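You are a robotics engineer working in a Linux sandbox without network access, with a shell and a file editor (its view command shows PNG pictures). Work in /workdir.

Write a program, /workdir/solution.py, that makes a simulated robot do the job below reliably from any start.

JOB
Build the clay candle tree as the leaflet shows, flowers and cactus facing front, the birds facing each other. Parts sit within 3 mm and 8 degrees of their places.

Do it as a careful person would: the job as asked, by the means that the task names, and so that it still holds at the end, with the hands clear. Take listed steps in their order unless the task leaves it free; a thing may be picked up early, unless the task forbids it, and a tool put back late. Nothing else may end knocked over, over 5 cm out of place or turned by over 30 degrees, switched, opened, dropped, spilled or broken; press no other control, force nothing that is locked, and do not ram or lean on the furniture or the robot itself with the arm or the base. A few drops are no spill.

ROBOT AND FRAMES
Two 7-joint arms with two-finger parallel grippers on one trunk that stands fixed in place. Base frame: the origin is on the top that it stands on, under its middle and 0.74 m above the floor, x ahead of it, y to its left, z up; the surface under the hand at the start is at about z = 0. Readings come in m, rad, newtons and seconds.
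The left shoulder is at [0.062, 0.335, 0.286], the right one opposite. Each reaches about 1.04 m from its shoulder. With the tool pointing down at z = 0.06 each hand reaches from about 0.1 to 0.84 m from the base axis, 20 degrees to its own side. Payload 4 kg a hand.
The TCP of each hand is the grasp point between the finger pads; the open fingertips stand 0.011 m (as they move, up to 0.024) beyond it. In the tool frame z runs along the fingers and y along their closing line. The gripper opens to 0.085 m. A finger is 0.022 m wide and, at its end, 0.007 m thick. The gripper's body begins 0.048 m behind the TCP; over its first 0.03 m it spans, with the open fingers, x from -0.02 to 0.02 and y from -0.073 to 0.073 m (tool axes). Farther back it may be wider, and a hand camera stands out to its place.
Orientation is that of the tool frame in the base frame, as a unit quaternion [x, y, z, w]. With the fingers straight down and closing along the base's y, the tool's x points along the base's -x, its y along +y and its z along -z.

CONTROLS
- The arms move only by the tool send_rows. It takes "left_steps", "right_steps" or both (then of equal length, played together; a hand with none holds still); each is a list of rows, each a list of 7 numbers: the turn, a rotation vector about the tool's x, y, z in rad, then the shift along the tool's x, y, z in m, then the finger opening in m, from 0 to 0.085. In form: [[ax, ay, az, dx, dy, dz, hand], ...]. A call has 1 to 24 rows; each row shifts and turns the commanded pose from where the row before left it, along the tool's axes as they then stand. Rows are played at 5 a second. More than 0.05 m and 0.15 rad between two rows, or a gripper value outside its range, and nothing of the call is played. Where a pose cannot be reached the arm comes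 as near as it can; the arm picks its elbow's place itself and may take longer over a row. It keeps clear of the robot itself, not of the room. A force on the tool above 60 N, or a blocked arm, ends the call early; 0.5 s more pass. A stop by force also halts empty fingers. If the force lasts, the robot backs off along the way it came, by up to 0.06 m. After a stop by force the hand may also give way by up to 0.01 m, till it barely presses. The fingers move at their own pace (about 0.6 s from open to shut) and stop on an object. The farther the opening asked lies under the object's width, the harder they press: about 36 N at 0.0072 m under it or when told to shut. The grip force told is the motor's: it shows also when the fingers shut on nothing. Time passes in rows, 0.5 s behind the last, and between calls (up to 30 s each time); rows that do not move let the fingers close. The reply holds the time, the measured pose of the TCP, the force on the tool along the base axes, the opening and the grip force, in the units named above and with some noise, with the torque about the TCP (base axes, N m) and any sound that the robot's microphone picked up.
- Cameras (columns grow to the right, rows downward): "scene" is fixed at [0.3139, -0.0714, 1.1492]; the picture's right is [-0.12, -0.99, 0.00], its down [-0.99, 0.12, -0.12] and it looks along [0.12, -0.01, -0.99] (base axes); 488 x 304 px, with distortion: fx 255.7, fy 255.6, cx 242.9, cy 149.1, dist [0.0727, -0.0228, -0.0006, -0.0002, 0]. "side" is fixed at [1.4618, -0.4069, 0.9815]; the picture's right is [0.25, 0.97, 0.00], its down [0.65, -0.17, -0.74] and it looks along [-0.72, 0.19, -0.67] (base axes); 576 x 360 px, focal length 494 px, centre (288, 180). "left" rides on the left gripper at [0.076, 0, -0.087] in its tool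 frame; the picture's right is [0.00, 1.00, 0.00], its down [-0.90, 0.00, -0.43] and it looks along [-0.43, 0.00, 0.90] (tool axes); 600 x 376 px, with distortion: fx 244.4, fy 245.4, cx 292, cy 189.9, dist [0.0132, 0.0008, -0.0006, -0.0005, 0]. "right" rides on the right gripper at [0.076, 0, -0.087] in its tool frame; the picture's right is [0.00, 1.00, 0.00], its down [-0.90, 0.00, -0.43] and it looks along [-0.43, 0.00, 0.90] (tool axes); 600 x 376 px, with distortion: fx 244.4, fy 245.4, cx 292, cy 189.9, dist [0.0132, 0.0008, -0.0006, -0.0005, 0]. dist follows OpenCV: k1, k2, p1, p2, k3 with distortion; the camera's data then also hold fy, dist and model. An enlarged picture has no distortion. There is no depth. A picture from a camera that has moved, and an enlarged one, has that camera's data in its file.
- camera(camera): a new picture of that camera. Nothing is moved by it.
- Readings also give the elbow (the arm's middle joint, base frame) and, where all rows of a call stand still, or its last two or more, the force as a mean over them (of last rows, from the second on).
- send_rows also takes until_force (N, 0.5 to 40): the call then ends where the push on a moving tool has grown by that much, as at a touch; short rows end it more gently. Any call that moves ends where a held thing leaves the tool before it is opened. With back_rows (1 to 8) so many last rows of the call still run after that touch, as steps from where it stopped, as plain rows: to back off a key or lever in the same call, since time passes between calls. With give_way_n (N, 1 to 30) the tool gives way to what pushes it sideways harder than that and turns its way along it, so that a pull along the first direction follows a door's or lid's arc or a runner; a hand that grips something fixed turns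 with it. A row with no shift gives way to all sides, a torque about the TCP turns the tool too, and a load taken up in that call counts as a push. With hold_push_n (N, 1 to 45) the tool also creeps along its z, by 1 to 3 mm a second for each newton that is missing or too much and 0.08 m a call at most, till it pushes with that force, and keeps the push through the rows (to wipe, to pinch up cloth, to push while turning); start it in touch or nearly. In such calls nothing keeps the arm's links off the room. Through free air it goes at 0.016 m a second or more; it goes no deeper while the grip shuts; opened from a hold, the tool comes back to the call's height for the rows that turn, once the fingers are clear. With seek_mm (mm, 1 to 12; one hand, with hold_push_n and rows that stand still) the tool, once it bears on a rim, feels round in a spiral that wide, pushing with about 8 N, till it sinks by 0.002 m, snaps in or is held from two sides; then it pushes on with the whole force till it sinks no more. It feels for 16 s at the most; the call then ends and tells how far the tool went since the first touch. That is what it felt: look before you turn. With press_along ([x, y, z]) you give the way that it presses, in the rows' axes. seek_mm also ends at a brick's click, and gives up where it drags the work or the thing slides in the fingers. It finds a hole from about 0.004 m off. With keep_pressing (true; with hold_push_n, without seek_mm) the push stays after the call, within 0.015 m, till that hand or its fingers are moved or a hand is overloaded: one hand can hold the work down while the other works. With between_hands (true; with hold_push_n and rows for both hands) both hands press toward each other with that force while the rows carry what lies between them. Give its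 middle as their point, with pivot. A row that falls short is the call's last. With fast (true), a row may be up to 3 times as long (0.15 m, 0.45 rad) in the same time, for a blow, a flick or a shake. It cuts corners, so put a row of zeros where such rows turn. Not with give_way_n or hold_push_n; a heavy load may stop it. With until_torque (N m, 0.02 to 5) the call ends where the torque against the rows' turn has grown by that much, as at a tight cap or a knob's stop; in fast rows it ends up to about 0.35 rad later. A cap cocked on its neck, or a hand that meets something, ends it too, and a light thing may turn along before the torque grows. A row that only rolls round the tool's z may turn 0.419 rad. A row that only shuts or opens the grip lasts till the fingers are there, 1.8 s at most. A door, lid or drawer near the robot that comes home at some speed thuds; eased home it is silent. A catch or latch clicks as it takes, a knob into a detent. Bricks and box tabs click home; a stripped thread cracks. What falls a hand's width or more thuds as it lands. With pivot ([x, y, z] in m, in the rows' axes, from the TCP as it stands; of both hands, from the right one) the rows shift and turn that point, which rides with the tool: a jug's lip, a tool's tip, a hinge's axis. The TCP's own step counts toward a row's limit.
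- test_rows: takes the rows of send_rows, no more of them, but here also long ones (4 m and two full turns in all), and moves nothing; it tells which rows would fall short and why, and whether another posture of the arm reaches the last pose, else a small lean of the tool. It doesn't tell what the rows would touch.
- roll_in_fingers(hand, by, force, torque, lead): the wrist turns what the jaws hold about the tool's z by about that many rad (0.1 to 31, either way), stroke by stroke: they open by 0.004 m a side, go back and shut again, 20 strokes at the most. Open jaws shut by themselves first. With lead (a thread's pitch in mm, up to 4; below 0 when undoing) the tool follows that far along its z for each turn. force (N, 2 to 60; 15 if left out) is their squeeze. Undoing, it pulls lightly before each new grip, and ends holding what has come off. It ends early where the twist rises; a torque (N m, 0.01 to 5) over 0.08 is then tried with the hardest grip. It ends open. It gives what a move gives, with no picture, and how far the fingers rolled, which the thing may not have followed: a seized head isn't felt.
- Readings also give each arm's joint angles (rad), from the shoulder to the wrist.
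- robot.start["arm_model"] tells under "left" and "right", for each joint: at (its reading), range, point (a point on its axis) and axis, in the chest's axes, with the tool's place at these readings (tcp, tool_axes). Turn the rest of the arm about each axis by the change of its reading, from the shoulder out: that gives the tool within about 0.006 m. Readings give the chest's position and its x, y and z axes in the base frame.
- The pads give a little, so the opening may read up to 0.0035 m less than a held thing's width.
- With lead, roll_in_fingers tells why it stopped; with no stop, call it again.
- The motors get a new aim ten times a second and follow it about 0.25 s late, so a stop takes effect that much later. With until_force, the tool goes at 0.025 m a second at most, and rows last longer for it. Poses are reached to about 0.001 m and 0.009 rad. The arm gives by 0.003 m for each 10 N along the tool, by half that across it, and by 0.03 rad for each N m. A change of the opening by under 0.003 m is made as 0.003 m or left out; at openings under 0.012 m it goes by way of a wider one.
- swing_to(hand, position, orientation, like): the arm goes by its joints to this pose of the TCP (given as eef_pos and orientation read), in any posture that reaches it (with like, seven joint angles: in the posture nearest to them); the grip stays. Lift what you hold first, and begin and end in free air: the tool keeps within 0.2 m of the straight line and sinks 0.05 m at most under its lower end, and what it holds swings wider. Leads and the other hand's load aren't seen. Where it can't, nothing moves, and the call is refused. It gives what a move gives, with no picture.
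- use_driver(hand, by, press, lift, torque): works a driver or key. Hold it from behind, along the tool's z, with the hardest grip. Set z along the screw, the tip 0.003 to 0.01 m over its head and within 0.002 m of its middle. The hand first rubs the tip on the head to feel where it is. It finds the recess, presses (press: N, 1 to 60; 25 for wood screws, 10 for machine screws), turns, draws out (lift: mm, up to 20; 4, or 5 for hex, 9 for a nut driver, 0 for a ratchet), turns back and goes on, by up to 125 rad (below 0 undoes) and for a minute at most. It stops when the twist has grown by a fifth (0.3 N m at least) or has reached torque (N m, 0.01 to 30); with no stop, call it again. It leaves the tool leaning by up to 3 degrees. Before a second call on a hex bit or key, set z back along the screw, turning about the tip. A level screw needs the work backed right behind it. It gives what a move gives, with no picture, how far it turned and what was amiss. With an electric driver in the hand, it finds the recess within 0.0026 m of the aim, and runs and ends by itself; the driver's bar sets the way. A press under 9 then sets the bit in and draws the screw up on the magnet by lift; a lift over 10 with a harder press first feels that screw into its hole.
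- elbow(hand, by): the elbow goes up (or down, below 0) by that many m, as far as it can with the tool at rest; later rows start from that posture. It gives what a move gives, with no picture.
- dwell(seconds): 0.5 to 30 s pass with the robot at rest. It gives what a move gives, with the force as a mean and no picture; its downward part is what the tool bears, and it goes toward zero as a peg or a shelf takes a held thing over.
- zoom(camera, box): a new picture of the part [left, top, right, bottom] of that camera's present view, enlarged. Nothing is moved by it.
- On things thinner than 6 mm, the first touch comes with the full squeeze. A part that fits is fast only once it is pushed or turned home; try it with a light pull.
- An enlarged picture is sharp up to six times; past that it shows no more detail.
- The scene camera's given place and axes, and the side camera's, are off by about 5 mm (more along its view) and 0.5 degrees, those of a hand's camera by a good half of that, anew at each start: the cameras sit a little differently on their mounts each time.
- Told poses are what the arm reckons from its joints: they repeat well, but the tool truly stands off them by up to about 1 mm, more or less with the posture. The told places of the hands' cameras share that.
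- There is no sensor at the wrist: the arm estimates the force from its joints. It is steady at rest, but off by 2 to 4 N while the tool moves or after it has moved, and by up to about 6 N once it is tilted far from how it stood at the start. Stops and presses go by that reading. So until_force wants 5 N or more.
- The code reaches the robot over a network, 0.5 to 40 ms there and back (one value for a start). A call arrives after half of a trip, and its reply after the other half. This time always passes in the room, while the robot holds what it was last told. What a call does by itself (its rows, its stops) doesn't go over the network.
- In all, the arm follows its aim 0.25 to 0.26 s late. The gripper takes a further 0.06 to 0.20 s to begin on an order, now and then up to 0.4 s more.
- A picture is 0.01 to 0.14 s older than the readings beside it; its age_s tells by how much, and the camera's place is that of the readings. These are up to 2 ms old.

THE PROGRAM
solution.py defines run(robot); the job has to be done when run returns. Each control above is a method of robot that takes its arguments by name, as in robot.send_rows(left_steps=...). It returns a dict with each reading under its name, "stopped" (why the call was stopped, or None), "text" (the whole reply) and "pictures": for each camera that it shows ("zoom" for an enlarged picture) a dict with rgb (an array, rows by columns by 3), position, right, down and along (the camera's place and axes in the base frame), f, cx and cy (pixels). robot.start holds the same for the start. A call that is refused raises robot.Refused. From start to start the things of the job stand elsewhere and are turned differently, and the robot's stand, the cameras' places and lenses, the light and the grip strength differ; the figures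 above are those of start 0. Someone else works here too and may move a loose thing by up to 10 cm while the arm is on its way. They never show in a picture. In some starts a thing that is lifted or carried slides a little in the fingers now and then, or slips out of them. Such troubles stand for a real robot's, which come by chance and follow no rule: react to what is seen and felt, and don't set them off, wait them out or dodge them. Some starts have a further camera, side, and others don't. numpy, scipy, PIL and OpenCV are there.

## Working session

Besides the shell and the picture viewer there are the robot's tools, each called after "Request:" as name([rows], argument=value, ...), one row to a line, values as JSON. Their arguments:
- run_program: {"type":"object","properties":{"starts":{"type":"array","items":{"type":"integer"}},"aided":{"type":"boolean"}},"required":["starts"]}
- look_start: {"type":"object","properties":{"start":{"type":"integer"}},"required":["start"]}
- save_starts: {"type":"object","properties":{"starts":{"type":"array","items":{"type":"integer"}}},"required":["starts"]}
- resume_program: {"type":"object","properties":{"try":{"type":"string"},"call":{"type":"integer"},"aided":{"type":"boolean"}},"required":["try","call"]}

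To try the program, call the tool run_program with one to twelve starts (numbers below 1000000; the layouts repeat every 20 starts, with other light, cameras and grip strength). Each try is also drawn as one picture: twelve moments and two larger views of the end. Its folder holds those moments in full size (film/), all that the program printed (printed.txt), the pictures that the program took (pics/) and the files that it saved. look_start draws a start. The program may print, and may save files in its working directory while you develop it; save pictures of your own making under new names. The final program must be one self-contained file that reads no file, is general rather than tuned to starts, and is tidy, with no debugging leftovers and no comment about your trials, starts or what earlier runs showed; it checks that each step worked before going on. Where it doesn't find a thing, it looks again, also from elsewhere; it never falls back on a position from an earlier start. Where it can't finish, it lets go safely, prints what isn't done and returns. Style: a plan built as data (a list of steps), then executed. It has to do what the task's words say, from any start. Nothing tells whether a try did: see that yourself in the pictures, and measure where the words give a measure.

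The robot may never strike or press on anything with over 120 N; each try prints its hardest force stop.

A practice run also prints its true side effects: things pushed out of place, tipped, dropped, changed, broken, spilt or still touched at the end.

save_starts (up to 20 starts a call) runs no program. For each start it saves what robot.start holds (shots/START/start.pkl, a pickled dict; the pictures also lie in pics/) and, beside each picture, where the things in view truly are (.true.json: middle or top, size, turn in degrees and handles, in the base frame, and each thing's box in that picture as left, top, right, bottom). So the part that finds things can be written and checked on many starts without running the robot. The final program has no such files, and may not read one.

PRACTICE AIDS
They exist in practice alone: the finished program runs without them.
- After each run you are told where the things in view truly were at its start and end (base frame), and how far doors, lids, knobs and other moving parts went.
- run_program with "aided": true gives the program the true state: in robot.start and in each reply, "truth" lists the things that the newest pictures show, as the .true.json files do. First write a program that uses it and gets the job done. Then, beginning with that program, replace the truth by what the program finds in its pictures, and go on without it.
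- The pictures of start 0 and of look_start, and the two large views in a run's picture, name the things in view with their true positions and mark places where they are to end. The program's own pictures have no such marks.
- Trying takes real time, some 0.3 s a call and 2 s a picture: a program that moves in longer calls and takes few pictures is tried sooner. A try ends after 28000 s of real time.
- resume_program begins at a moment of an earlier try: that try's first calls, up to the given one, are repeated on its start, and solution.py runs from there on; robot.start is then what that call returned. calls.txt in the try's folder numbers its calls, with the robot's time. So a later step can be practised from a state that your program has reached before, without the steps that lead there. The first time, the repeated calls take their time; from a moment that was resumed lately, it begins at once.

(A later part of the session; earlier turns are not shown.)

```bash
cd /workdir; cat src/50_arm.py src/60_world.py
```

```text
# ---------------------------------------------------------------- the arms

# Postures with the hand well up, in which an arm can turn about its column.
FOLDED = np.array([(0, 0.05, 0, 1.4, 0, 1.7, 0), (0, -0.3, 0, 1.55, 0, 1.85, 0), (0, 0.45, 0, 1.2, 0, 1.5, 0)])

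COLUMN = np.array([(0, 50), (190, 50), (230, 68), (330, 68), (350, 40)])
GUARD = 7  # mm: an arm does not go nearer to a column than this


def effort(postures, others):
    """About how much it takes to swing between postures."""
    change = np.abs(postures - others)
    return change.max(-1) + 0.15 * change.sum(-1)


def bend_of(postures):
    """The lesser of the bends at the elbow and at the wrist; a stretched arm cannot be steered well."""
    return postures[..., [3, 5]].min(-1)


class Arm:
    """One arm: its kinematics, its camera's mount, and its state as last read."""

    def __init__(self, side, start):
        model = start["arm_model"][side]
        chest = pose(start["chest position"], np.transpose(start["chest axes"]))
        self.side, self.at, self.limits = side, np.array(model["at"]), np.array(model["range"])
        self.pivots = apply(chest, model["point"])
        self.axes = unit(np.array(model["axis"]) @ chest[:3, :3].T)
        self.foot = self.pivots[0] * (1, 1, 0)
        self.read(start)
        self.first_tool = self.aim = self.tool  # rows go on from the aim, not from where the tool got to
        self.mount = inverse(self.tool) @ told_frame(start["pictures"][side])
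        self.asked, self.calibrated = min(self.opening, 0.085), False
        self.looks, self.shunned = [], []  # where it has looked from, and postures that have failed
        self.trail = [self.joints]
        self.load = self.in_hand = self.width = self.as_taken = None
        self.porch = self.clear_height = None  # the way out, while the hand is down among things

    def read(self, reply):
        turn = Rotation.from_quat(reply[self.side + "_orientation"]).as_matrix()
        self.tool = pose(reply[self.side + "_eef_pos"], turn)
        self.joints = np.array(reply[self.side + "_joint angles"])
        self.opening = reply[self.side + "_grip_width"]
        self.force = np.array(reply[self.side + "_contact_force"])

    def chain(self, postures):
        """The tool poses, and the joints' pivots and axes, for rows of joint angles."""
        frames = np.tile(np.eye(4), (len(postures), 1, 1))
        pivots, axes = [], []
        for pivot, axis, angles in zip(self.pivots, self.axes, (postures - self.at).T):
            pivots.append(frames[:, :3, :3] @ pivot + frames[:, :3, 3])
            axes.append(frames[:, :3, :3] @ axis)
            frames[:, :3, :3] = frames[:, :3, :3] @ Rotation.from_rotvec(np.outer(angles, axis)).as_matrix()
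            frames[:, :3, 3] = pivots[-1] - frames[:, :3, :3] @ pivot
        return frames @ self.first_tool, np.stack(pivots, 1), np.stack(axes, 1)

    def solve(self, tools, seeds, margin=0.1):
        """Postures near `seeds`, with the same third joint, for tool poses; NaN where none is."""
        tools = np.array(tools)
        postures = np.array(np.broadcast_to(seeds, (len(tools), 7)))
        for step in range(16):
            now, pivots, axes = self.chain(postures)
            turn = turn_vector(tools[:, :3, :3] @ now[:, :3, :3].transpose(0, 2, 1))
            if step < 2:
                postures[:, 6] += (turn * axes[:, 6]).sum(1)
                continue
            error = np.c_[tools[:, :3, 3] - now[:, :3, 3], 0.3 * turn]
            slopes = np.concatenate([np.cross(axes, now[:, None, :3, 3] - pivots), 0.3 * axes], 2)
            slopes[:, 2] = 0
            square = slopes.transpose(0, 2, 1) @ slopes + 1e-4 * np.eye(6)
            change = (slopes @ np.linalg.solve(square, error[..., None]))[..., 0]
            postures += change / np.maximum(1, 2 * np.abs(change).max(1, keepdims=True))
        postures = wrap(postures)
        good = (np.linalg.norm(error, axis=1) < MM) & (self.slack(postures) > margin)
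        return np.where((good & (bend_of(postures) > 0.28))[:, None], postures, np.nan)

    def reach(self, tools, elbow=0.0):
        """Elbow-up postures for tool poses, with the third joint at `elbow`."""
        tools = np.array(tools)
        wrists = tools[:, :3, 3] - 0.31 * tools[:, :3, 2] - self.foot
        seeds = np.tile([0, 0.4, elbow, 1.5, 0, 1.2, 0], (len(tools), 1))
        seeds[:, 0] = np.arctan2(wrists[:, 1], wrists[:, 0]) * self.axes[0, 2]
        return self.solve(tools, seeds)

    def slack(self, postures):
        return np.minimum(postures - self.limits[:, 0], self.limits[:, 1] - postures).min(-1)

    def mistrust(self, postures):
        failures = sum(effort(failed, postures[..., :len(failed)]) < 0.6 for failed in self.shunned)
        return np.where(failures < 2, 6 * failures, np.inf)

    def strain(self, postures):
        """How poorly postures suit: joints near their ends, a stretched arm, a wrist by the other arm."""
        apart = np.linalg.norm(self.chain(postures)[1][:, 5, :2] - self.foot[:2] * (1, -1), axis=1)
        lacks = np.maximum([0.35 - self.slack(postures), 0.7 - bend_of(postures), 0.28 - apart], 0)
        return (3, 5, 15) @ lacks + self.mistrust(postures)

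    def upper_arm(self):
        """The room that the arm takes when it stands as upright as it can."""
        return turned(lathe(UNKNOWN, [(290, 62), (770, 62)]), pose(self.foot))

    def column(self, margin=0):
        return turned(lathe(UNKNOWN, COLUMN + (0, margin)), pose(self.foot))

    def links(self):
        """The moving links as they stand, without the hand."""
        shoulder, elbow, wrist, flange = self.chain(self.joints[None])[1][0, [1, 3, 5, 6]] / MM
        return (cone(UNKNOWN, shoulder, elbow, 62, 62) + ball(UNKNOWN, elbow, 75)
                + cone(UNKNOWN, elbow, wrist, 60, 52) + ball(UNKNOWN, wrist, 65)
                + cone(UNKNOWN, wrist, flange, 52, 44))

    def hand(self):
        return turned(hand_solids(self.opening / MM), self.tool)

    def solids(self):
        return self.column() + self.links() + self.hand()

    def carried(self):
        return [] if self.load is None else self.load.solids()

    def cloud(self):
        """Points on the hand and its load, in the tool frame."""
        points = hand_points(5 * round(self.opening / MM / 5), 8)
        return points if self.load is None else np.r_[points, apply(self.in_hand, self.load.kind.points[::3])]


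# ---------------------------------------------------------------- what stands where

LEAST_SCORE, SURE_SCORE, GOOD_WORTH, FULL_WORTH = 0.55, 0.72, 0.5, 0.6
BLIND = np.eye(UNKNOWN + 1)[UNKNOWN]
SMALL_KINDS = [kind for kind in KIT if kind not in (FOOT, *BOUGHS)]
RIGHT, CROOKED, DOUBTFUL = range(3)
Sighting = namedtuple("Sighting", "kind match worth")


class Part:
    """A part that has been found. `worth` rates its best sighting.

    Once it is built in by `step`, `base` is what bears it and `state` how it was seen to sit.
    """

    def __init__(self, kind, frame, worth):
        self.kind, self.pose, self.worth = kind, frame, worth
        self.base = self.step = self.state = None

    def solids(self):
        return turned(self.kind.solids, self.pose)

    def points(self):
        return apply(self.pose, self.kind.points)

    def middle(self):
        return apply(self.pose, UP * self.kind.height / 2)

    def upright(self):
        return lean_of(self.pose) < 0.3


class World:
    """The table (its y points to the wall), the leaflet and the parts, as far as seen."""

    CELL, HALF = 0.008, 170

    def __init__(self, arms):
        self.arms, self.parts, self.built = arms, [], {}
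        self.table = self.leaflet = None
        self.missed = []  # parts that have gone from the hand or from their place
        self.upset = False  # whether parts may have fallen over
        self.tree_astray = False
        self.unexplored = 0.25  # up to this height there may be things that are not known yet
        side = (np.arange(2 * self.HALF) - self.HALF) * self.CELL
        self.ground = grid(side, side, [0])
        self.votes, self.whites = np.zeros((len(self.ground), 3)), []

    def robot(self):
        return MAST + [solid for arm in self.arms for solid in arm.solids()]

    def around(self, *left_out):
        """The leaflet and all parts but these and the held ones, as solids."""
        left_out += tuple(arm.load for arm in self.arms)
        leaflet = [] if self.leaflet is None else turned(LEAFLET, self.leaflet)
        return leaflet + [s for part in self.parts if part not in left_out for s in part.solids()]

    def over_table(self, points, margin=0.0):
        return (np.abs(apply(inverse(self.table), points)[..., :2]) < TABLE_SIZE / 2 - margin).all(-1)

    def table_colour(self, view):
        """The colour of the table top in this view, or None if too little of it shows."""
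        spots = view.on_level(pixel_grid(view), 0)
        known = (self.over_table(spots, 0.03) if self.table is not None else
                 (np.abs(spots - self.arms[0].foot * (1, 0, 0))[..., :2] < (0.08, 0.33)).all(-1))
        known &= ~covered(view, view.robot + self.around())
        return np.median(view.rgb[known], 0) if known.sum() > 300 else None

    def find_furniture(self, view):
        """Adds a wide view to what is known of the table and the leaflet."""
        relative = view.rgb / view.grey
        value = relative.mean(2)
        tint = np.ptp(relative, axis=2) / (value + 0.05)
        told = ~covered(view, view.robot) & ~view.blank()
        top = ramp(tint, 0.16, 0.08) * ramp(value, 1.35, 1.2) * ramp(value, 0.4, 0.55)
        floor = ramp(relative[..., 0] / (relative[..., 2] + 0.01), 1.17, 1.27) * (value > 0.6)
        white = ramp(value, 1.15, 1.3) * ramp(tint, 0.3, 0.2)
        near = np.linalg.norm(self.ground - view.eye, axis=1) < 2.5 * view.eye[2]
        self.votes += view.look_up(np.dstack([top * told, floor * told, told]), self.ground) * near[:, None]
        self.whites.append((view, (2 * white - 1) * told))
        self.fit_table()
        self.fit_leaflet()

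    def fit_table(self):
        """The table is the grey oblong under both arms, with floor to be seen before it."""
        side = 2 * self.HALF
        seen = (self.votes[:, :2] / (self.votes[:, 2:] + 0.3)).astype(np.float32)
        feet, best = np.array([arm.foot for arm in self.arms]), -np.inf
        size = np.rint(TABLE_SIZE / self.CELL).astype(int)
        for angle in np.arange(0, np.pi, DEG / 2):
            turn = yawed(angle)[:2, :2]
            warp = np.c_[turn[::-1], self.HALF - turn[::-1].sum(1) * self.HALF]
            top, floor = cv2.split(cv2.warpAffine(seen.reshape(side, side, 2), warp, (side, side),
                                                  flags=cv2.INTER_LINEAR | cv2.WARP_INVERSE_MAP))
            sums = (cv2.boxFilter(top - 4 * floor, -1, size, normalize=False)
                    + 2 * cv2.boxFilter(floor, -1, size + 12, normalize=False))
            across = feet[:, :2] @ turn
            low, high = across.max(0) - TABLE_SIZE / 2, across.min(0) + TABLE_SIZE / 2
            (x0, y0), (x1, y1) = (np.array([low, high]) / self.CELL + self.HALF).astype(int)
            sums = sums[y0:y1 + 1, x0:x1 + 1]
            if sums.size and sums.max() > best:
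                best, (y, x) = sums.max(), np.unravel_index(sums.argmax(), sums.shape)
                centre = (np.array([x + x0, y + y0, self.HALF]) - self.HALF) * self.CELL
                self.table = yawed(angle) @ pose(centre)
        x, y, _ = apply(inverse(self.table), self.ground).T
        beside = (np.abs(x) < TABLE_SIZE[0] / 2) & (np.abs(np.abs(y) - TABLE_SIZE[1] / 2 - 0.08) < 0.08)
        if seen[beside, 1] @ np.sign(y[beside]) > 0:
            self.table = self.table @ yawed(np.pi)

    def fit_leaflet(self):
        """The leaflet is the white board before the wall that faces the table's front."""
        width, length = LEAFLET_SIZE * MM
        sheet = grid(np.linspace(-0.48, 0.48, 12) * width, np.linspace(0.02, 0.98, 9) * length, [0])
        rim = grid(np.linspace(-0.56, 0.56, 14) * width, np.linspace(-0.1, 0.4, 6) * length, [0])
        rim = rim[(np.abs(rim[:, 0]) > width / 2) | (rim[:, 1] < -0.01)]
        x, y, z = apply(LEAFLET_FACE, np.r_[sheet, rim]).T
        signs = np.r_[np.ones(len(sheet)), -2 * np.ones(len(rim))]

        def best_of(places):
            cos, sin = np.cos(places[:, 2:]), np.sin(places[:, 2:])
            spots = apply(self.table, np.stack(np.broadcast_arrays(
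                places[:, :1] + cos * x - sin * y, places[:, 1:2] + sin * x + cos * y, z), -1))
            return places[sum(view.look_up(white, spots) @ signs for view, white in self.whites).argmax()]

        place = best_of(grid(np.arange(-25, 26) * 0.02, np.arange(12) * 0.02, np.arange(-3, 4) * 8 * DEG))
        place = best_of(place + grid(*[np.arange(-5, 6)] * 3) * (0.004, 0.004, 1.5 * DEG))
        self.leaflet = self.table @ pose((*place[:2], 0), UP * place[2])

    def loose(self, kind=None):
        """The parts that are neither built in nor held."""
        held = [arm.load for arm in self.arms]
        return [part for part in self.parts
                if part.base is None and part not in held and kind in (None, part.kind)]

    def unbuilt(self, kind):
        return KIT[kind] - sum(part.kind is kind for part in self.built.values())

    def complete(self):
        return not KIT - Counter(part.kind for part in self.parts if part.worth > GOOD_WORTH)

    def miss(self, part):
        """Strikes off a part that is not where it should be, and all that was built on it."""
        for borne in self.borne_by(part):
            self.miss(borne)
        self.parts = [other for other in self.parts if other is not part]
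        self.built = {name: other for name, other in self.built.items() if other is not part}
        self.missed.append(part)

    def borne_by(self, part):
        return [other for other in self.parts if other.base is part and other is not part]

    def seat(self, step):
        """The pose that a step's part takes on its base, as that stands."""
        return self.built[step.base].pose @ pose(np.multiply(step.place, MM), UP * step.turn * DEG)

    def grown(self, steps):
        """The world as it will be after these steps, without the loose parts."""
        world = copy.copy(self)
        world.built = dict(self.built)
        for step in steps:
            world.built.setdefault(step.name, Part(step.kind, world.seat(step), FULL_WORTH))
        world.parts = list(world.built.values())
        return world

    def build_in(self, part, step):
        part.base, part.step, self.built[step.name] = self.built[step.base], step, part
        part.state = DOUBTFUL
        self.reseat(part)

    def reseat(self, part):
        """Puts a built part exactly on its seat, turned as it is."""
        seat = self.seat(part.step)
        self.move(part, seat @ yawed(yaw_of(inverse(seat) @ part.pose)))

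    def off_turn(self, part):
        """By how much a built part is turned on its seat, if it has a front."""
        turn = yaw_of(inverse(self.seat(part.step)) @ part.pose)
        return wrap(turn, 2 * np.pi / part.kind.symmetry) if part.kind.has_front else 0.0

    def straightening(self, part):
        """The turn about the rod that would bring the bough under a part in line with the foot."""
        bough = part.base
        return bough.pose @ yawed(-self.off_turn(bough) if bough.kind in BOUGHS else 0) @ inverse(bough.pose)

    def doubt_all(self):
        for part in self.built.values():
            part.state = DOUBTFUL if part.step else None

    def move(self, part, frame):
        change = frame @ inverse(part.pose)
        for borne in self.borne_by(part):
            self.move(borne, change @ borne.pose)
        part.pose = frame

    def table_shares(self, view, hidden, grain):
        """The colours on the table, but for where solids hide it or pixels are over `grain` wide.

        Where a part may show against the floor, only colours that the floor lacks are told.
        """
        shares = colour_shares(view.rgb, view.grey)
        spots, tops = (view.on_level(pixel_grid(view), height) for height in (0, 0.05))
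        far = np.linalg.norm(spots - view.eye, axis=2) > min(2.2 * view.eye[2], grain * view.focal)
        relative = view.rgb / view.grey
        glaring = (shares[..., [GREEN, PINK]].max(2) > 0.3) | (relative.min(2) < 0.4 * relative.max(2))
        told = self.over_table(spots, 0.004) | (glaring & self.over_table(tops, -0.03))
        hidden = hidden + [solid for arm in self.arms for solid in arm.carried()]
        shares[far | view.blank() | ~told] = BLIND
        shares[covered(view, view.robot, LOOSE_HEIGHT) | covered(view, hidden)] = BLIND
        return shares

    def unexplained(self, view, colours=HUES):
        """Where this view shows colours that belong to no well-known part."""
        known = self.around(*[part for part in self.parts if part.worth <= GOOD_WORTH])
        shares = self.table_shares(view, known, 6 * MM)
        return view.on_level(np.concatenate([patches(view, shares, colour) for colour in colours]), 0.025)

    def notice(self, view):
        """Brings the loose parts up to date with a view."""
        shares = self.table_shares(view, self.around(*self.loose()), 2.6 * MM)

        def sighting(kind, frame, reach):
            match = likeness(view, shares, kind, frame, reach)
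            grain = np.linalg.norm(frame[:3, 3] - view.eye) / view.focal / MM
            return Sighting(kind, match, min(match.score * match.visible ** 0.5 - 0.12 * grain, FULL_WORTH))

        def account_for(part):
            shares[covered(view, part.solids())] = BLIND

        doubtful = {}
        for part in sorted(self.loose(), key=lambda p: -len(p.kind.points)):
            seen = sighting(part.kind, part.pose, 0.008)
            if seen.match.score < SURE_SCORE and seen.match.visible > 0.6:
                doubtful[part] = seen
                continue
            if seen.worth >= part.worth and seen.match.visible > 0.6:
                part.pose, part.worth = seen.match.pose, seen.worth
            account_for(part)
        for kinds in ([FOOT], [LONG_BOUGH], [SHORT_BOUGH], SMALL_KINDS):
            kinds = [kind for kind in kinds if self.unbuilt(kind)]
            middles = {colour: patches(view, shares, colour) for colour in {kind.colour for kind in kinds}}
            found = [sighting(kind, frame, 0.02 if kind is FOOT else 0.006) for kind in kinds
                     for rest in [np.eye(4)] + kind.falls * self.upset
                     for frame in guesses(view, middles[kind.colour], kind, rest)]
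            for seen in sorted(found, key=lambda s: -s.match.score):
                if seen.match.score > LEAST_SCORE and seen.match.visible > 0.6:
                    seen = sighting(seen.kind, seen.match.pose, 0.002)
                    if seen.match.score > LEAST_SCORE and seen.match.visible > 0.6 and self.admits(seen):
                        account_for(self.enter(seen, doubtful))
            for part in doubtful:
                if part.kind in kinds and doubtful[part].match.score > 0.4:
                    account_for(part)
        self.parts = [part for part in self.parts if part not in doubtful
                      or doubtful[part].match.score > 0.3 or doubtful[part].match.visible < 0.8]

    def follow_tree(self, view):
        """Moves the tree to where this view shows its foot, if that is plainly another place."""
        foot = self.built["foot"]
        shares = self.table_shares(view, self.around(foot, *self.built.values()), 2.6 * MM)
        frames = guesses(view, patches(view, shares, BLUE), FOOT, yawed(yaw_of(foot.pose)))
        here, *elsewhere = [likeness(view, shares, FOOT, frame, 0.02) for frame in [foot.pose] + frames]
        best = max([here] + elsewhere, key=lambda match: match.score)
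        if best.score > LEAST_SCORE and best.visible > 0.6:
            self.move(foot, best.pose)

    def admits(self, seen):
        """Whether the place of a sighting is not taken by a larger part that is well known."""
        larger = [part.points() for part in self.parts
                  if part.worth > GOOD_WORTH and len(part.kind.points) > 1.6 * len(seen.kind.points)
                  and part.kind not in SMALL_KINDS]
        return all(np.linalg.norm(points - seen.match.pose[:3, 3], axis=1).min() > 0.007 for points in larger)

    def enter(self, seen, doubtful):
        """Takes a sighting for a new part, or for the one that was known in about that place."""
        new = Part(seen.kind, seen.match.pose, seen.worth)
        for old in self.loose():
            large = old.kind is new.kind and new.kind not in SMALL_KINDS
            if np.linalg.norm(old.middle() - new.middle()) < (1 if large else 0.02):
                gone = old in doubtful and doubtful.pop(old).match.score < seen.match.score - 0.15
                if gone or new.worth >= old.worth:
                    old.kind, old.pose, old.worth = new.kind, new.pose, new.worth
                return old
        self.parts.append(new)
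        return new
```

```bash
cd /workdir; cat src/70_paths.py src/80_body.py
```

```text
# ---------------------------------------------------------------- finding ways

MAST_POINTS, LEAFLET_POINTS = surface_points(MAST, 6 * MM), surface_points(LEAFLET, 6 * MM)
TRAVEL_ROOM, LINK_ROOM, FINGER_ROOM = 0.022, 0.012, 2.5 * MM
ELBOWS = (0, 0.6, -0.6, 1.1, -1.1)
SCATTER = np.array([0.4, 0.3, 0.4, 0.3, 0.3, 0.3, 0.6])
MOST_TILT, MOST_DETOURS = 76 * DEG, 1500

# Balls that enclose an arm's links: between which two joints, how far along, and the radius.
LINK_BALLS = np.array([(1, 3, share, 0.058) for share in np.linspace(0.42, 0.88, 5)]
                      + [(3, 5, 0, 0.072), (5, 6, 0, 0.06), (5, 6, 0.3, 0.05), (5, 6, 0.55, 0.043)]
                      + [(3, 5, share, 0.055) for share in np.linspace(0.17, 0.85, 5)])
HAND_BALLS = np.array([(0, 0, -0.01), (0, 0, -0.08), (0.05, 0, -0.13)])


def link_balls(pivots):
    start, end = (pivots[:, LINK_BALLS[:, column].astype(int)] for column in (0, 1))
    return start + (end - start) * LINK_BALLS[:, 2:3]


class Obstacles:
    """A cloud of points, the table and the wall, to measure the room that is left to an arm."""

    def __init__(self, world, points):
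        columns = [surface_points(arm.column(GUARD), 6 * MM) for arm in world.arms]
        leaflet = apply(world.leaflet, LEAFLET_POINTS)
        self.tree = cKDTree(np.concatenate([MAST_POINTS, leaflet, *columns, *points]), balanced_tree=False)
        self.level, self.backward = world.unexplored, world.table[:3, 1]
        self.wall = world.table[:3, 3] @ self.backward + TABLE_SIZE[1] / 2 - 0.02

    @classmethod
    def of(cls, world, arm, other=True):
        """All that this arm and its load can run into, with the other arm as it is or folded away."""
        others = [surface_points(second.links() + second.hand() if other else second.upper_arm(), 10 * MM)
                  for second in world.arms if second is not arm]
        return cls(world, others + [part.points() for part in world.parts if part is not arm.load])

    def room(self, points, limit):
        near = self.tree.query(points, distance_upper_bound=limit)[0]
        return np.minimum(np.minimum(near, limit), self.wall - points @ self.backward)

    def link_room(self, pivots):
        return (self.room(link_balls(pivots), 0.12) - LINK_BALLS[:, 3]).min(1)

    def cloud_room(self, clouds):
        """The least room around each copy of a cloud. A few points tell which others need asking."""
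        cloud = clouds[0]
        _, firsts, cells = np.unique(np.rint(cloud / 0.03) @ (1, 1e2, 1e4), return_index=True, return_inverse=True)
        coarse = self.room(clouds[:, firsts], 0.08)
        rooms = np.tile(np.minimum(coarse.min(1, keepdims=True), 0.03), len(cloud))
        unsure = coarse[:, cells] - np.linalg.norm(cloud - cloud[firsts[cells]], axis=1) < rooms
        rooms[unsure] = self.room(clouds[unsure], 0.03)
        return rooms.min(1)

    def rooms(self, arm, postures, cloud):
        """The room around the links, and around, beneath and behind a cloud that moves with the tool."""
        tools, pivots, _ = arm.chain(postures)
        points = cloud @ tools[:, :3, :3].transpose(0, 2, 1) + tools[:, None, :3, 3]
        upper_arm = np.linalg.norm(points[:, ::5, None] - link_balls(pivots)[:, None, :5], axis=3)
        return np.stack([self.link_room(pivots), self.cloud_room(points),
                         points[..., 2].min(1) - self.level, upper_arm.min((1, 2)) - 0.065], 1)

    def allow(self, arm, postures):
        return (self.rooms(arm, postures, arm.cloud()) > TRAVEL_ROOM).all(1)


def detours(arm, ends):
    """Postures by way of which an arm might get from one end to the other: the likely ones, then any."""
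    between = np.linspace(*ends, 5)
    tools = arm.chain(between)[0]
    vias = [arm.solve(pose(UP * rise) @ tools, between) for rise in (0.04, 0.09, 0.16, 0.25, 0.35)]
    vias += [np.where((1, 0, 0, 0, 0, 0, 1), between, folded) for folded in FOLDED]
    vias = np.concatenate(vias + [arm.trail[-6:]])
    vias = vias[np.isfinite(vias[:, 0])]
    yield from vias[np.argsort(effort(vias[:, None], ends).sum(1))]
    chance = np.random.default_rng(len(arm.shunned))
    for _ in range(MOST_DETOURS):
        middle = chance.choice(vias if chance.random() < 0.6 else ends)
        via = middle + chance.normal(size=7) * SCATTER * chance.uniform(0.3, 1.6)
        tool = arm.chain(via[None])[0][0]
        if arm.slack(via) > 0.1 and bend_of(via) > 0.3 and via[1] > -0.35 and tool[2, 3] < 0.55 and tool[2, 2] < 0:
            yield via


def route(arm, goal, obstacles):
    """Postures to swing through from where the arm stands to `goal`; none if there is no way.

    Paths are grown from both ends till two of them meet.
    """
    cloud, ends = arm.cloud(), np.array([arm.joints, goal])
    end_rooms = np.minimum(obstacles.rooms(arm, ends, cloud), TRAVEL_ROOM)
    end_places = arm.chain(ends)[0][:, :3, 3]

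    def free(postures):
        """Near the two ends, which may be tight, less room is asked for."""
        away = np.linalg.norm(arm.chain(postures)[0][:, None, :3, 3] - end_places, axis=2)
        asked = (end_rooms - 0.15 * np.abs(end_rooms) - MM + 0.12 * away[..., None]).min(1)
        return (obstacles.rooms(arm, postures, cloud) > np.minimum(asked, TRAVEL_ROOM)).all(1)

    def share_free(one, other):
        postures = np.linspace(one, other, 6 + int(np.abs(other - one) @ (60, 60, 35, 45, 25, 30, 12)))
        for first in range(0, len(postures), 12):
            passed = free(postures[first:first + 12])
            if not passed.all():
                return 0.8 * max(first + passed.argmin() - 1, 0) / len(postures)
        return 1

    def grow(paths, target):
        path = paths[effort(np.array([path[-1] for path in paths]), target).argmin()]
        share = share_free(path[-1], target)
        if share * effort(path[-1], target) > 0.05 or share == 1:
            path = [*path, path[-1] + share * (target - path[-1])]
            paths.append(path)
        return path, share == 1

    def tautened(path):
        """Leaves out the corners of a path, or pulls them in, as far as it stays free."""
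        for share in (1, 1, 0.5, 0.5, 1):
            for n in range(len(path) - 2, 0, -1):
                corner = path[n] + share * ((path[n - 1] + path[n + 1]) / 2 - path[n])
                if share_free(corner, path[n - 1]) == 1 and share_free(corner, path[n + 1]) == 1:
                    path[n:n + 1] = [corner] * (share < 1)
        return path

    if share_free(*ends) == 1:
        return [goal]
    trees = [[[end]] for end in ends]
    for number, target in enumerate(detours(arm, ends)):
        if free(target[None])[0]:
            one = grow(trees[number % 2], target)[0]
            other, met = grow(trees[1 - number % 2], one[-1])
            if met:
                path = tautened(one + other[-2::-1])
                return path[-2::-1] if number % 2 else path[1:]
    return []


def pointing_down(direction, tilt):
    """The tool's turn when it closes along `direction` and leans to its camera's side by `tilt`."""
    return yawed(direction - np.pi / 2) @ pose(turn=(0, np.pi, 0)) @ pose(turn=(0, -tilt, 0))


# The tool's pose in a part's frame. Holds with one key are the same to the part's symmetry.
Hold = namedtuple("Hold", "key tool width cost")

# The hand comes from `top`, where the arm has `posture`, down to `porch` and from there to `tool`.
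Way = namedtuple("Way", "arm hold tool porch top posture cost")


@functools.cache
def holds_of(kind, grip=0):
    """The holds on a part that stands upright."""
    holds, (low, width, directions) = [], kind.grips[grip]
    for direction, tilt in itertools.product(directions, range(-50, 61, 10)):
        turn = pointing_down(direction * DEG, tilt * DEG)
        past_axis = (14 - 11 * abs(np.sin(tilt * DEG))) / np.cos(tilt * DEG)
        place = UP * (low + 14) + turn[:3, 2] * (past_axis - fingertip(width))
        key = (tilt, direction % (360 // kind.symmetry) if kind.symmetry else 0)
        cost = (tilt / 22) ** 2 + 0.3 * (tilt < 0) + 0.8 * (kind.symmetry == 2 and direction % 90 > 0)
        holds.append(Hold(key, shifted(turn, place * MM), width, cost))
    return holds


def side_holds(kind, frame):
    """The holds on a part that has fallen over, with the camera toward the part's top."""
    (height, width), axis = kind.waist, frame[:3, 2]
    heading = np.arctan2(axis[1], axis[0])
    directions = np.multiply(ALL_ROUND, DEG) if axis[2] < -0.95 else heading + np.array([-90, 90]) * DEG
    holds, level = [], apply(frame, kind.points)[:, 2].min()
    for direction, tilt in itertools.product(directions, np.arange(-20, 51, 5) * DEG):
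        turn = pointing_down(direction, tilt)
        tool = shifted(turn, apply(frame, UP * height * MM) - turn[:3, 2] * fingertip(width) * MM)
        past_axis = (apply(tool, pad_corners(width))[:, 2].min() - level - MM) / np.cos(tilt)
        slant = np.arccos(-turn[:3, 2] @ axis)
        if past_axis > 2 * MM and slant > 55 * DEG and turn[:3, 0] @ axis > 0.1:
            tool = inverse(frame) @ tool @ pose(UP * min(past_axis, 12 * MM))
            holds.append(Hold(len(holds), tool, width, ((slant / DEG - 70) / 12) ** 2))
    return holds


def holds_now(arm, turns, widths):
    """The hold that an arm has on its load, in these turns (degrees) of it and let go to these widths."""
    return [Hold(None, yawed(turn * DEG) @ inverse(arm.in_hand), width, 0) for turn in turns for width in widths]


class Site:
    """A part in some pose, and the ways in which a hand can get to it there and away again.

    The hand comes straight down, or down beside the part by `sidestep` and then in sideways.
    """

    def __init__(self, world, part, frame, holds, arms, depth=0.0, sidestep=0.0):
        self.frame, self.depth, self.holds, self.rooms, self.ways = frame, depth, holds, {}, []
        if not holds:
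            return
        self.own = apply(frame, part.kind.points)
        self.tools = frame @ np.array([hold.tool for hold in holds])
        backward = unit((0.01 * self.tools[:, :3, 0] - self.tools[:, :3, 2]) * (1, 1, 0))
        self.porches = np.array([*map(shifted, self.tools, sidestep * (backward + UP / 4))])
        self.tops = raised(self.porches, max(depth + 0.025, np.ptp(self.own[:, 2]) + 0.02))
        self.pad_level = min(apply(tool, pad_corners(hold.width))[:, 2].min()
                             for tool, hold in zip(self.tools, holds))
        others = np.concatenate([other.points() for other in world.parts if other is not part])
        points = np.r_[self.own, others]
        beneath = (points[:, 2] < self.pad_level - 0.3 * MM) & self.close_by(points)
        self.obstacles = Obstacles(world, [points[~beneath]])
        self.beside = Obstacles(world, [others]) if sidestep else None
        for arm in arms:
            waiting = np.flatnonzero(-self.tools[:, 2, 2] > np.cos(MOST_TILT + 0.1))
            for elbow in ELBOWS:
                waiting = self.try_reaching(arm, waiting, elbow)

    def close_by(self, points):
        return np.linalg.norm(points[:, :2] - self.own[:, :2].mean(0), axis=1) < 0.06

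    def try_reaching(self, arm, waiting, elbow):
        """Notes the ways that work with this elbow and returns the holds that are still without."""
        if not len(waiting):
            return waiting
        low = arm.reach(self.tools[waiting], elbow)
        numbers, low = waiting[np.isfinite(low[:, 0])], low[np.isfinite(low[:, 0])]
        if not len(numbers):
            return waiting
        high = arm.solve(self.tops[numbers], low)
        good = effort(low, high) < 1.2
        for postures in (low, np.where(good[:, None], high, low)):
            good &= self.obstacles.link_room(arm.chain(postures)[1]) > LINK_ROOM
        if good.any():
            self.ways += [Way(arm, self.holds[n], self.tools[n], self.porches[n], self.tops[n], posture,
                              self.holds[n].cost / 2 + strain)
                          for n, posture, strain in zip(numbers[good], high[good], arm.strain(high[good]))]
        return np.setdiff1d(waiting, numbers[good])

    def room(self, way):
        """The least room that the opened hand has on its way, and the part if it goes sideways."""
        if id(way.hold) not in self.rooms:
            hand = apply(way.tool, hand_points(way.hold.width + OPENING_PLAY, 3.5))
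            floor = np.maximum((self.pad_level - 2 * MM) * self.close_by(hand), 0.5 * MM)
            room = 0.008 if (hand[:, 2] > floor).all() else 0
            for one, other in ((way.tool, way.porch), (way.porch, way.top)):
                count = 1 + int(np.ceil(gap_between(one, other)[0] / 0.008))
                for shift in np.linspace(one[:3, 3], other[:3, 3], count) - way.tool[:3, 3]:
                    if room > FINGER_ROOM:
                        room = self.obstacles.room(hand + shift, room).min()
                    if room > FINGER_ROOM and self.beside:
                        room = self.beside.room(self.own + shift, room).min()
            self.rooms[id(way.hold)] = room
        return self.rooms[id(way.hold)]

    def tightness(self, way):
        """How poorly a way suits for lack of room, of a clear view on the part, or of a way up."""
        room = self.room(way)
        if room <= FINGER_ROOM:
            return np.inf
        eye = apply(way.tool, way.arm.mount[:3, 3])
        sight = np.linspace(eye, self.frame[:3, 3], 16)[:10] + UP * self.depth
        hidden = self.obstacles.room(sight, 0.007).min() < 0.007
        hand = apply(way.top, hand_points(way.hold.width, 8))
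        roofed = self.obstacles.room(hand + UP * [[[0.04]], [[0.08]], [[0.14]]], 0.008).min() < 0.008
        return (max(0.0065 - room, 0) / 0.002) ** 2 + 3 * hidden + 2 * roofed


def best_ways(*sites):
    """One way for each site in turn, all with the same arm and hold; or None."""
    options = [(0.0, ())]
    for site in sites:
        alike = {}
        for way in site.ways:
            alike.setdefault((way.arm, way.hold.key), []).append(way)
        options = [(cost + way.cost + 0.4 * effort(ways[-1].posture if ways else way.arm.joints, way.posture),
                    ways + (way,))
                   for cost, ways in options
                   for way in (alike.get((ways[0].arm, ways[0].hold.key), []) if ways else site.ways)]
    least, best = np.inf, None
    for cost, ways in sorted(options, key=lambda option: option[0]):
        for site, way in zip(sites[::-1], ways[::-1]):
            cost += site.tightness(way) if cost < least else 0
        if cost < least:
            least, best = cost, ways
    return best


def stands_for(world, arm):
    """Poses in which the load could be put on a free part of the table, the handiest first.

    It stands upright in them if the hand can lean that far.
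    """
    part, tool = arm.load, inverse(arm.in_hand)
    excess = max(np.arccos(np.clip(-tool[2, 2], -1, 1)) - MOST_TILT, 0)
    rest = pose(turn=unit(np.cross(UP, tool[:3, 2])) * (excess > 5 * DEG) * excess)
    lowest = apply(rest @ tool, hand_points(arm.width, 3.5))[:, 2].min() - 1.5 * MM
    rest = raised(rest, -min(apply(rest, part.kind.points)[:, 2].min(), lowest))
    clouds = [other.points() for other in world.loose() + world.grown(PLAN).parts]
    standing = Obstacles(world, clouds).tree.data
    taken = cKDTree(standing[standing[:, 2] < 0.25, :2])
    options = []
    for x, y, turn in grid(np.arange(-12, 13) * 0.05, np.arange(-6, 7) * 0.05, np.arange(12) * 30 * DEG):
        frame = world.table @ pose((x, y, 0), UP * turn) @ rest
        points = apply(frame, part.kind.points[::25])
        room = taken.query(points[:, :2], distance_upper_bound=0.08)[0].min()
        if room > 0.03 and world.over_table(points, 0.04).all():
            away = np.linalg.norm(frame[:3, 3] - world.built["foot"].pose[:3, 3])
            options.append((5 * away - 25 * min(room, 0.08), frame))
    costs, frames = map(np.array, zip(*options))
    postures = arm.reach(frames @ tool)
    costs = costs + 0.4 * effort(postures, arm.joints) + arm.strain(np.nan_to_num(postures))
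    costs += np.random.default_rng(0).random(len(costs))
    return frames[np.argsort(costs)[:np.isfinite(costs).sum()]]


# ---------------------------------------------------------------- moving and looking

class Setback(Exception):
    """Something went otherwise than planned, so the step has to be tried again."""


def arm_balls(arm, postures):
    tools, pivots, _ = arm.chain(np.array(postures))
    return np.concatenate([link_balls(pivots), [apply(tool, HAND_BALLS) for tool in tools]], 1)


def separation(arm, postures, places):
    """For each posture of an arm, about the gap that it leaves to balls of its size at these places."""
    return np.linalg.norm(arm_balls(arm, postures)[:, :, None] - places, axis=3).min((1, 2)) - 0.13


class Body:
    """Carries out moves and takes pictures, keeping the arms' states up to date."""

    def __init__(self, robot):
        self.robot = robot
        self.arms = [Arm(side, robot.start) for side in ("left", "right")]
        self.world = World(self.arms)
        self.lenses = {name: View.of(picture) for name, picture in robot.start["pictures"].items()}

    def other(self, arm):
        return self.arms[arm is self.arms[0]]

    def forgive(self):
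        for arm in self.arms:
            arm.shunned = []

    def heed(self, arm, aim, reply):
        """Reads a move's reply and tells why it was stopped, if it was."""
        for either in self.arms:
            either.read(reply)
        distance, angle = gap_between(aim, arm.tool)
        arm.aim = arm.tool if reply["stopped"] or distance > 2.5 * MM or angle > 0.03 else aim
        if arm.load:
            arm.load.pose = arm.tool @ arm.in_hand
            if arm.opening < LEAST_WIDTH:
                part, arm.load, self.world.upset = arm.load, None, True
                self.world.miss(part)
                if gap_between(flattened(part.pose), self.world.built["foot"].pose)[0] < 0.25:
                    self.world.doubt_all()
                raise Setback("the part slipped out")
        return reply["stopped"]

    def follow(self, arm, tools, **options):
        """Sends the rows that lead through these tool poses."""
        for batch in itertools.batched(tools, 24):
            steps = [inverse(one) @ other for one, other in zip([arm.aim, *batch], batch)]
            rows = [np.r_[turn_vector(step), step[:3, 3], arm.asked].tolist() for step in steps]
            stopped = self.heed(arm, batch[-1], self.robot.send_rows(**{arm.side + "_steps": rows}, **options))
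            if stopped:
                return stopped
        return None

    def straight(self, arm, tool, stride=0.02, **options):
        distance, angle = gap_between(arm.aim, tool)
        count = 1 + int(max(distance / stride, angle / 0.1))
        return self.follow(arm, [blend(arm.aim, tool, (n + 1) / count) for n in range(count)], **options)

    def settle(self, arm, tool):
        """Goes to a pose nearby through free air, and makes up for what the arm falls short by."""
        for _ in range(3):
            if self.straight(arm, tool):
                break
            if gap_between(arm.tool, tool)[0] < 1.3 * MM:
                return
            arm.aim = arm.tool
        arm.shunned.append(arm.joints)
        raise Setback("the hand cannot get there")

    def rise(self, arm):
        """Takes a hand that is down among things up, the way it came."""
        porch, height, arm.porch, arm.clear_height = arm.porch, arm.clear_height, None, None
        if porch is not None:
            self.straight(arm, porch, 0.01)
        if height is not None and height > arm.aim[2, 3]:
            self.straight(arm, raised(arm.aim, height - arm.aim[2, 3]))

    def grip(self, arm, opening):
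        if opening != arm.asked:
            arm.asked = opening
            self.follow(arm, [arm.aim])

    def swing(self, arm, goal):
        """Swings by the joints, in pieces that stay near enough to a straight line."""
        tools = arm.chain(np.linspace(arm.joints, goal, 3 + int(12 * effort(arm.joints, goal))))[0]
        way = tools[:, :3, 3]
        line = np.linspace(way[0], way[-1], len(way))
        if np.linalg.norm(way - line, axis=1).max() > 0.12 or way[:, 2].min() < line[:, 2].min() - 0.03:
            self.swing(arm, (arm.joints + goal) / 2)
            return self.swing(arm, goal)
        try:
            stopped = self.heed(arm, tools[-1], self.robot.swing_to(
                hand=arm.side, position=way[-1].tolist(), like=goal.tolist(),
                orientation=Rotation.from_matrix(tools[-1, :3, :3]).as_quat().tolist()))
        except self.robot.Refused:
            stopped = self.follow(arm, arm.chain(np.linspace(arm.joints, goal, 2 * len(way)))[0][1:])
        if stopped:
            raise Setback("the arm was stopped on its way")

    def go(self, arm, goal, obstacles):
        path = route(arm, goal, obstacles)
        for posture in path:
            self.swing(arm, posture)
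            arm.trail.append(posture)
        return bool(path)

    def park(self, arm, gap, places):
        """Folds an arm away, if need be, to leave a gap to these places."""
        if arm.tool[2, 3] > 0.28 and separation(arm, [arm.joints], places)[0] > gap:
            return
        parked = np.array([(turn, *folded[1:6], arm.joints[6]) for folded in FOLDED
                           for turn in np.arange(-2.8, 2.9, 0.2)])
        obstacles = Obstacles.of(self.world, arm)
        parked = parked[obstacles.allow(arm, parked)]
        nearness = np.exp(-np.minimum(separation(arm, parked, places), gap + 0.05) / 0.06)
        for goal in parked[np.argsort(effort(parked, arm.joints) + 20 * nearness)[:4]]:
            if effort(arm.joints, goal) < 0.3 or self.go(arm, goal, obstacles):
                return

    def travel(self, arm, goal, *later):
        """Brings an arm to a posture, with the other one out of its way there and `later`."""
        path = route(arm, goal, Obstacles.of(self.world, arm, other=False))
        legs = [np.linspace(*ends, 6)[1:] for ends in itertools.pairwise([arm.joints, *path, *later])]
        for gap in (0.1, 0.3) if path else ():
            self.park(self.other(arm), gap, arm_balls(arm, np.concatenate(legs)).reshape(-1, 3))
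            obstacles = Obstacles.of(self.world, arm)
            if obstacles.rooms(arm, goal[None], arm.cloud())[0, :2].min() > 0 and self.go(arm, goal, obstacles):
                return
        arm.shunned.append(goal[:4])
        raise Setback("there is no free way")

    def look_at(self, point, distance, arms, tilt=15, aside=0.0):
        """Brings a point into the picture of one of the arms, from a side it has not yet seen."""
        options = []
        for arm in arms:
            sight = arm.mount[:3, 3] + distance * arm.mount[:3, :3] @ unit(np.array([aside, -0.15, 1]))
            tools = np.array([pose(point) @ pointing_down(direction * DEG, tilt * DEG) @ pose(-sight)
                              for direction in ALL_ROUND])
            postures = arm.reach(tools)
            tools, postures = tools[np.isfinite(postures[:, 0])], postures[np.isfinite(postures[:, 0])]
            if len(postures):
                free = Obstacles.of(self.world, arm, other=False).allow(arm, postures)
                earlier = [side for spot, side in arm.looks if np.linalg.norm(spot - point) < 0.1]
                sameness = sum(np.maximum(tools[:, :3, 1] @ side, 0) ** 2 for side in earlier)
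                costs = effort(arm.joints, postures) + 8 * sameness + arm.strain(postures)
                options += [(cost, arm, posture) for cost, posture in zip(costs[free], postures[free])]
        if not options:
            return None
        _, arm, posture = min(options, key=lambda option: option[0])
        self.travel(arm, posture)
        arm.looks.append((point, arm.tool[:3, 1]))
        return arm

    def camera_frame(self, camera):
        return next((arm.tool @ arm.mount for arm in self.arms if arm.side == camera), self.lenses[camera].frame)

    def view_of(self, camera, picture):
        view = View.of(picture, self.lenses[camera].grey, self.world.robot())
        view.frame = self.camera_frame(camera)
        return view

    def wide(self, camera, picture=None):
        """A whole picture, which also tells how this camera shows grey."""
        view = self.view_of(camera, picture or self.robot.camera(camera=camera)["pictures"][camera])
        grey = self.world.table_colour(view)
        if grey is not None or view.grey is None:
            view.grey = self.lenses[camera].grey = np.median(view.rgb, (0, 1)) if grey is None else grey
        return view

    def enlarged(self, camera, points, most=6):
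        """A picture that is enlarged as far as it still holds the points."""
        lens = self.lenses[camera]
        lens.frame = self.camera_frame(camera)
        pixels = np.clip(lens.project(points), 0, lens.size)
        half = lens.size / 2 * np.clip(((np.ptp(pixels, axis=0) + 16) / lens.size).max(), 1 / most, 1)
        middle = np.clip((pixels.min(0) + pixels.max(0)) / 2, half, lens.size - half)
        reply = self.robot.zoom(camera=camera, box=np.r_[middle - half, middle + half].round(2).tolist())
        return self.view_of(camera, reply["pictures"]["zoom"])
```

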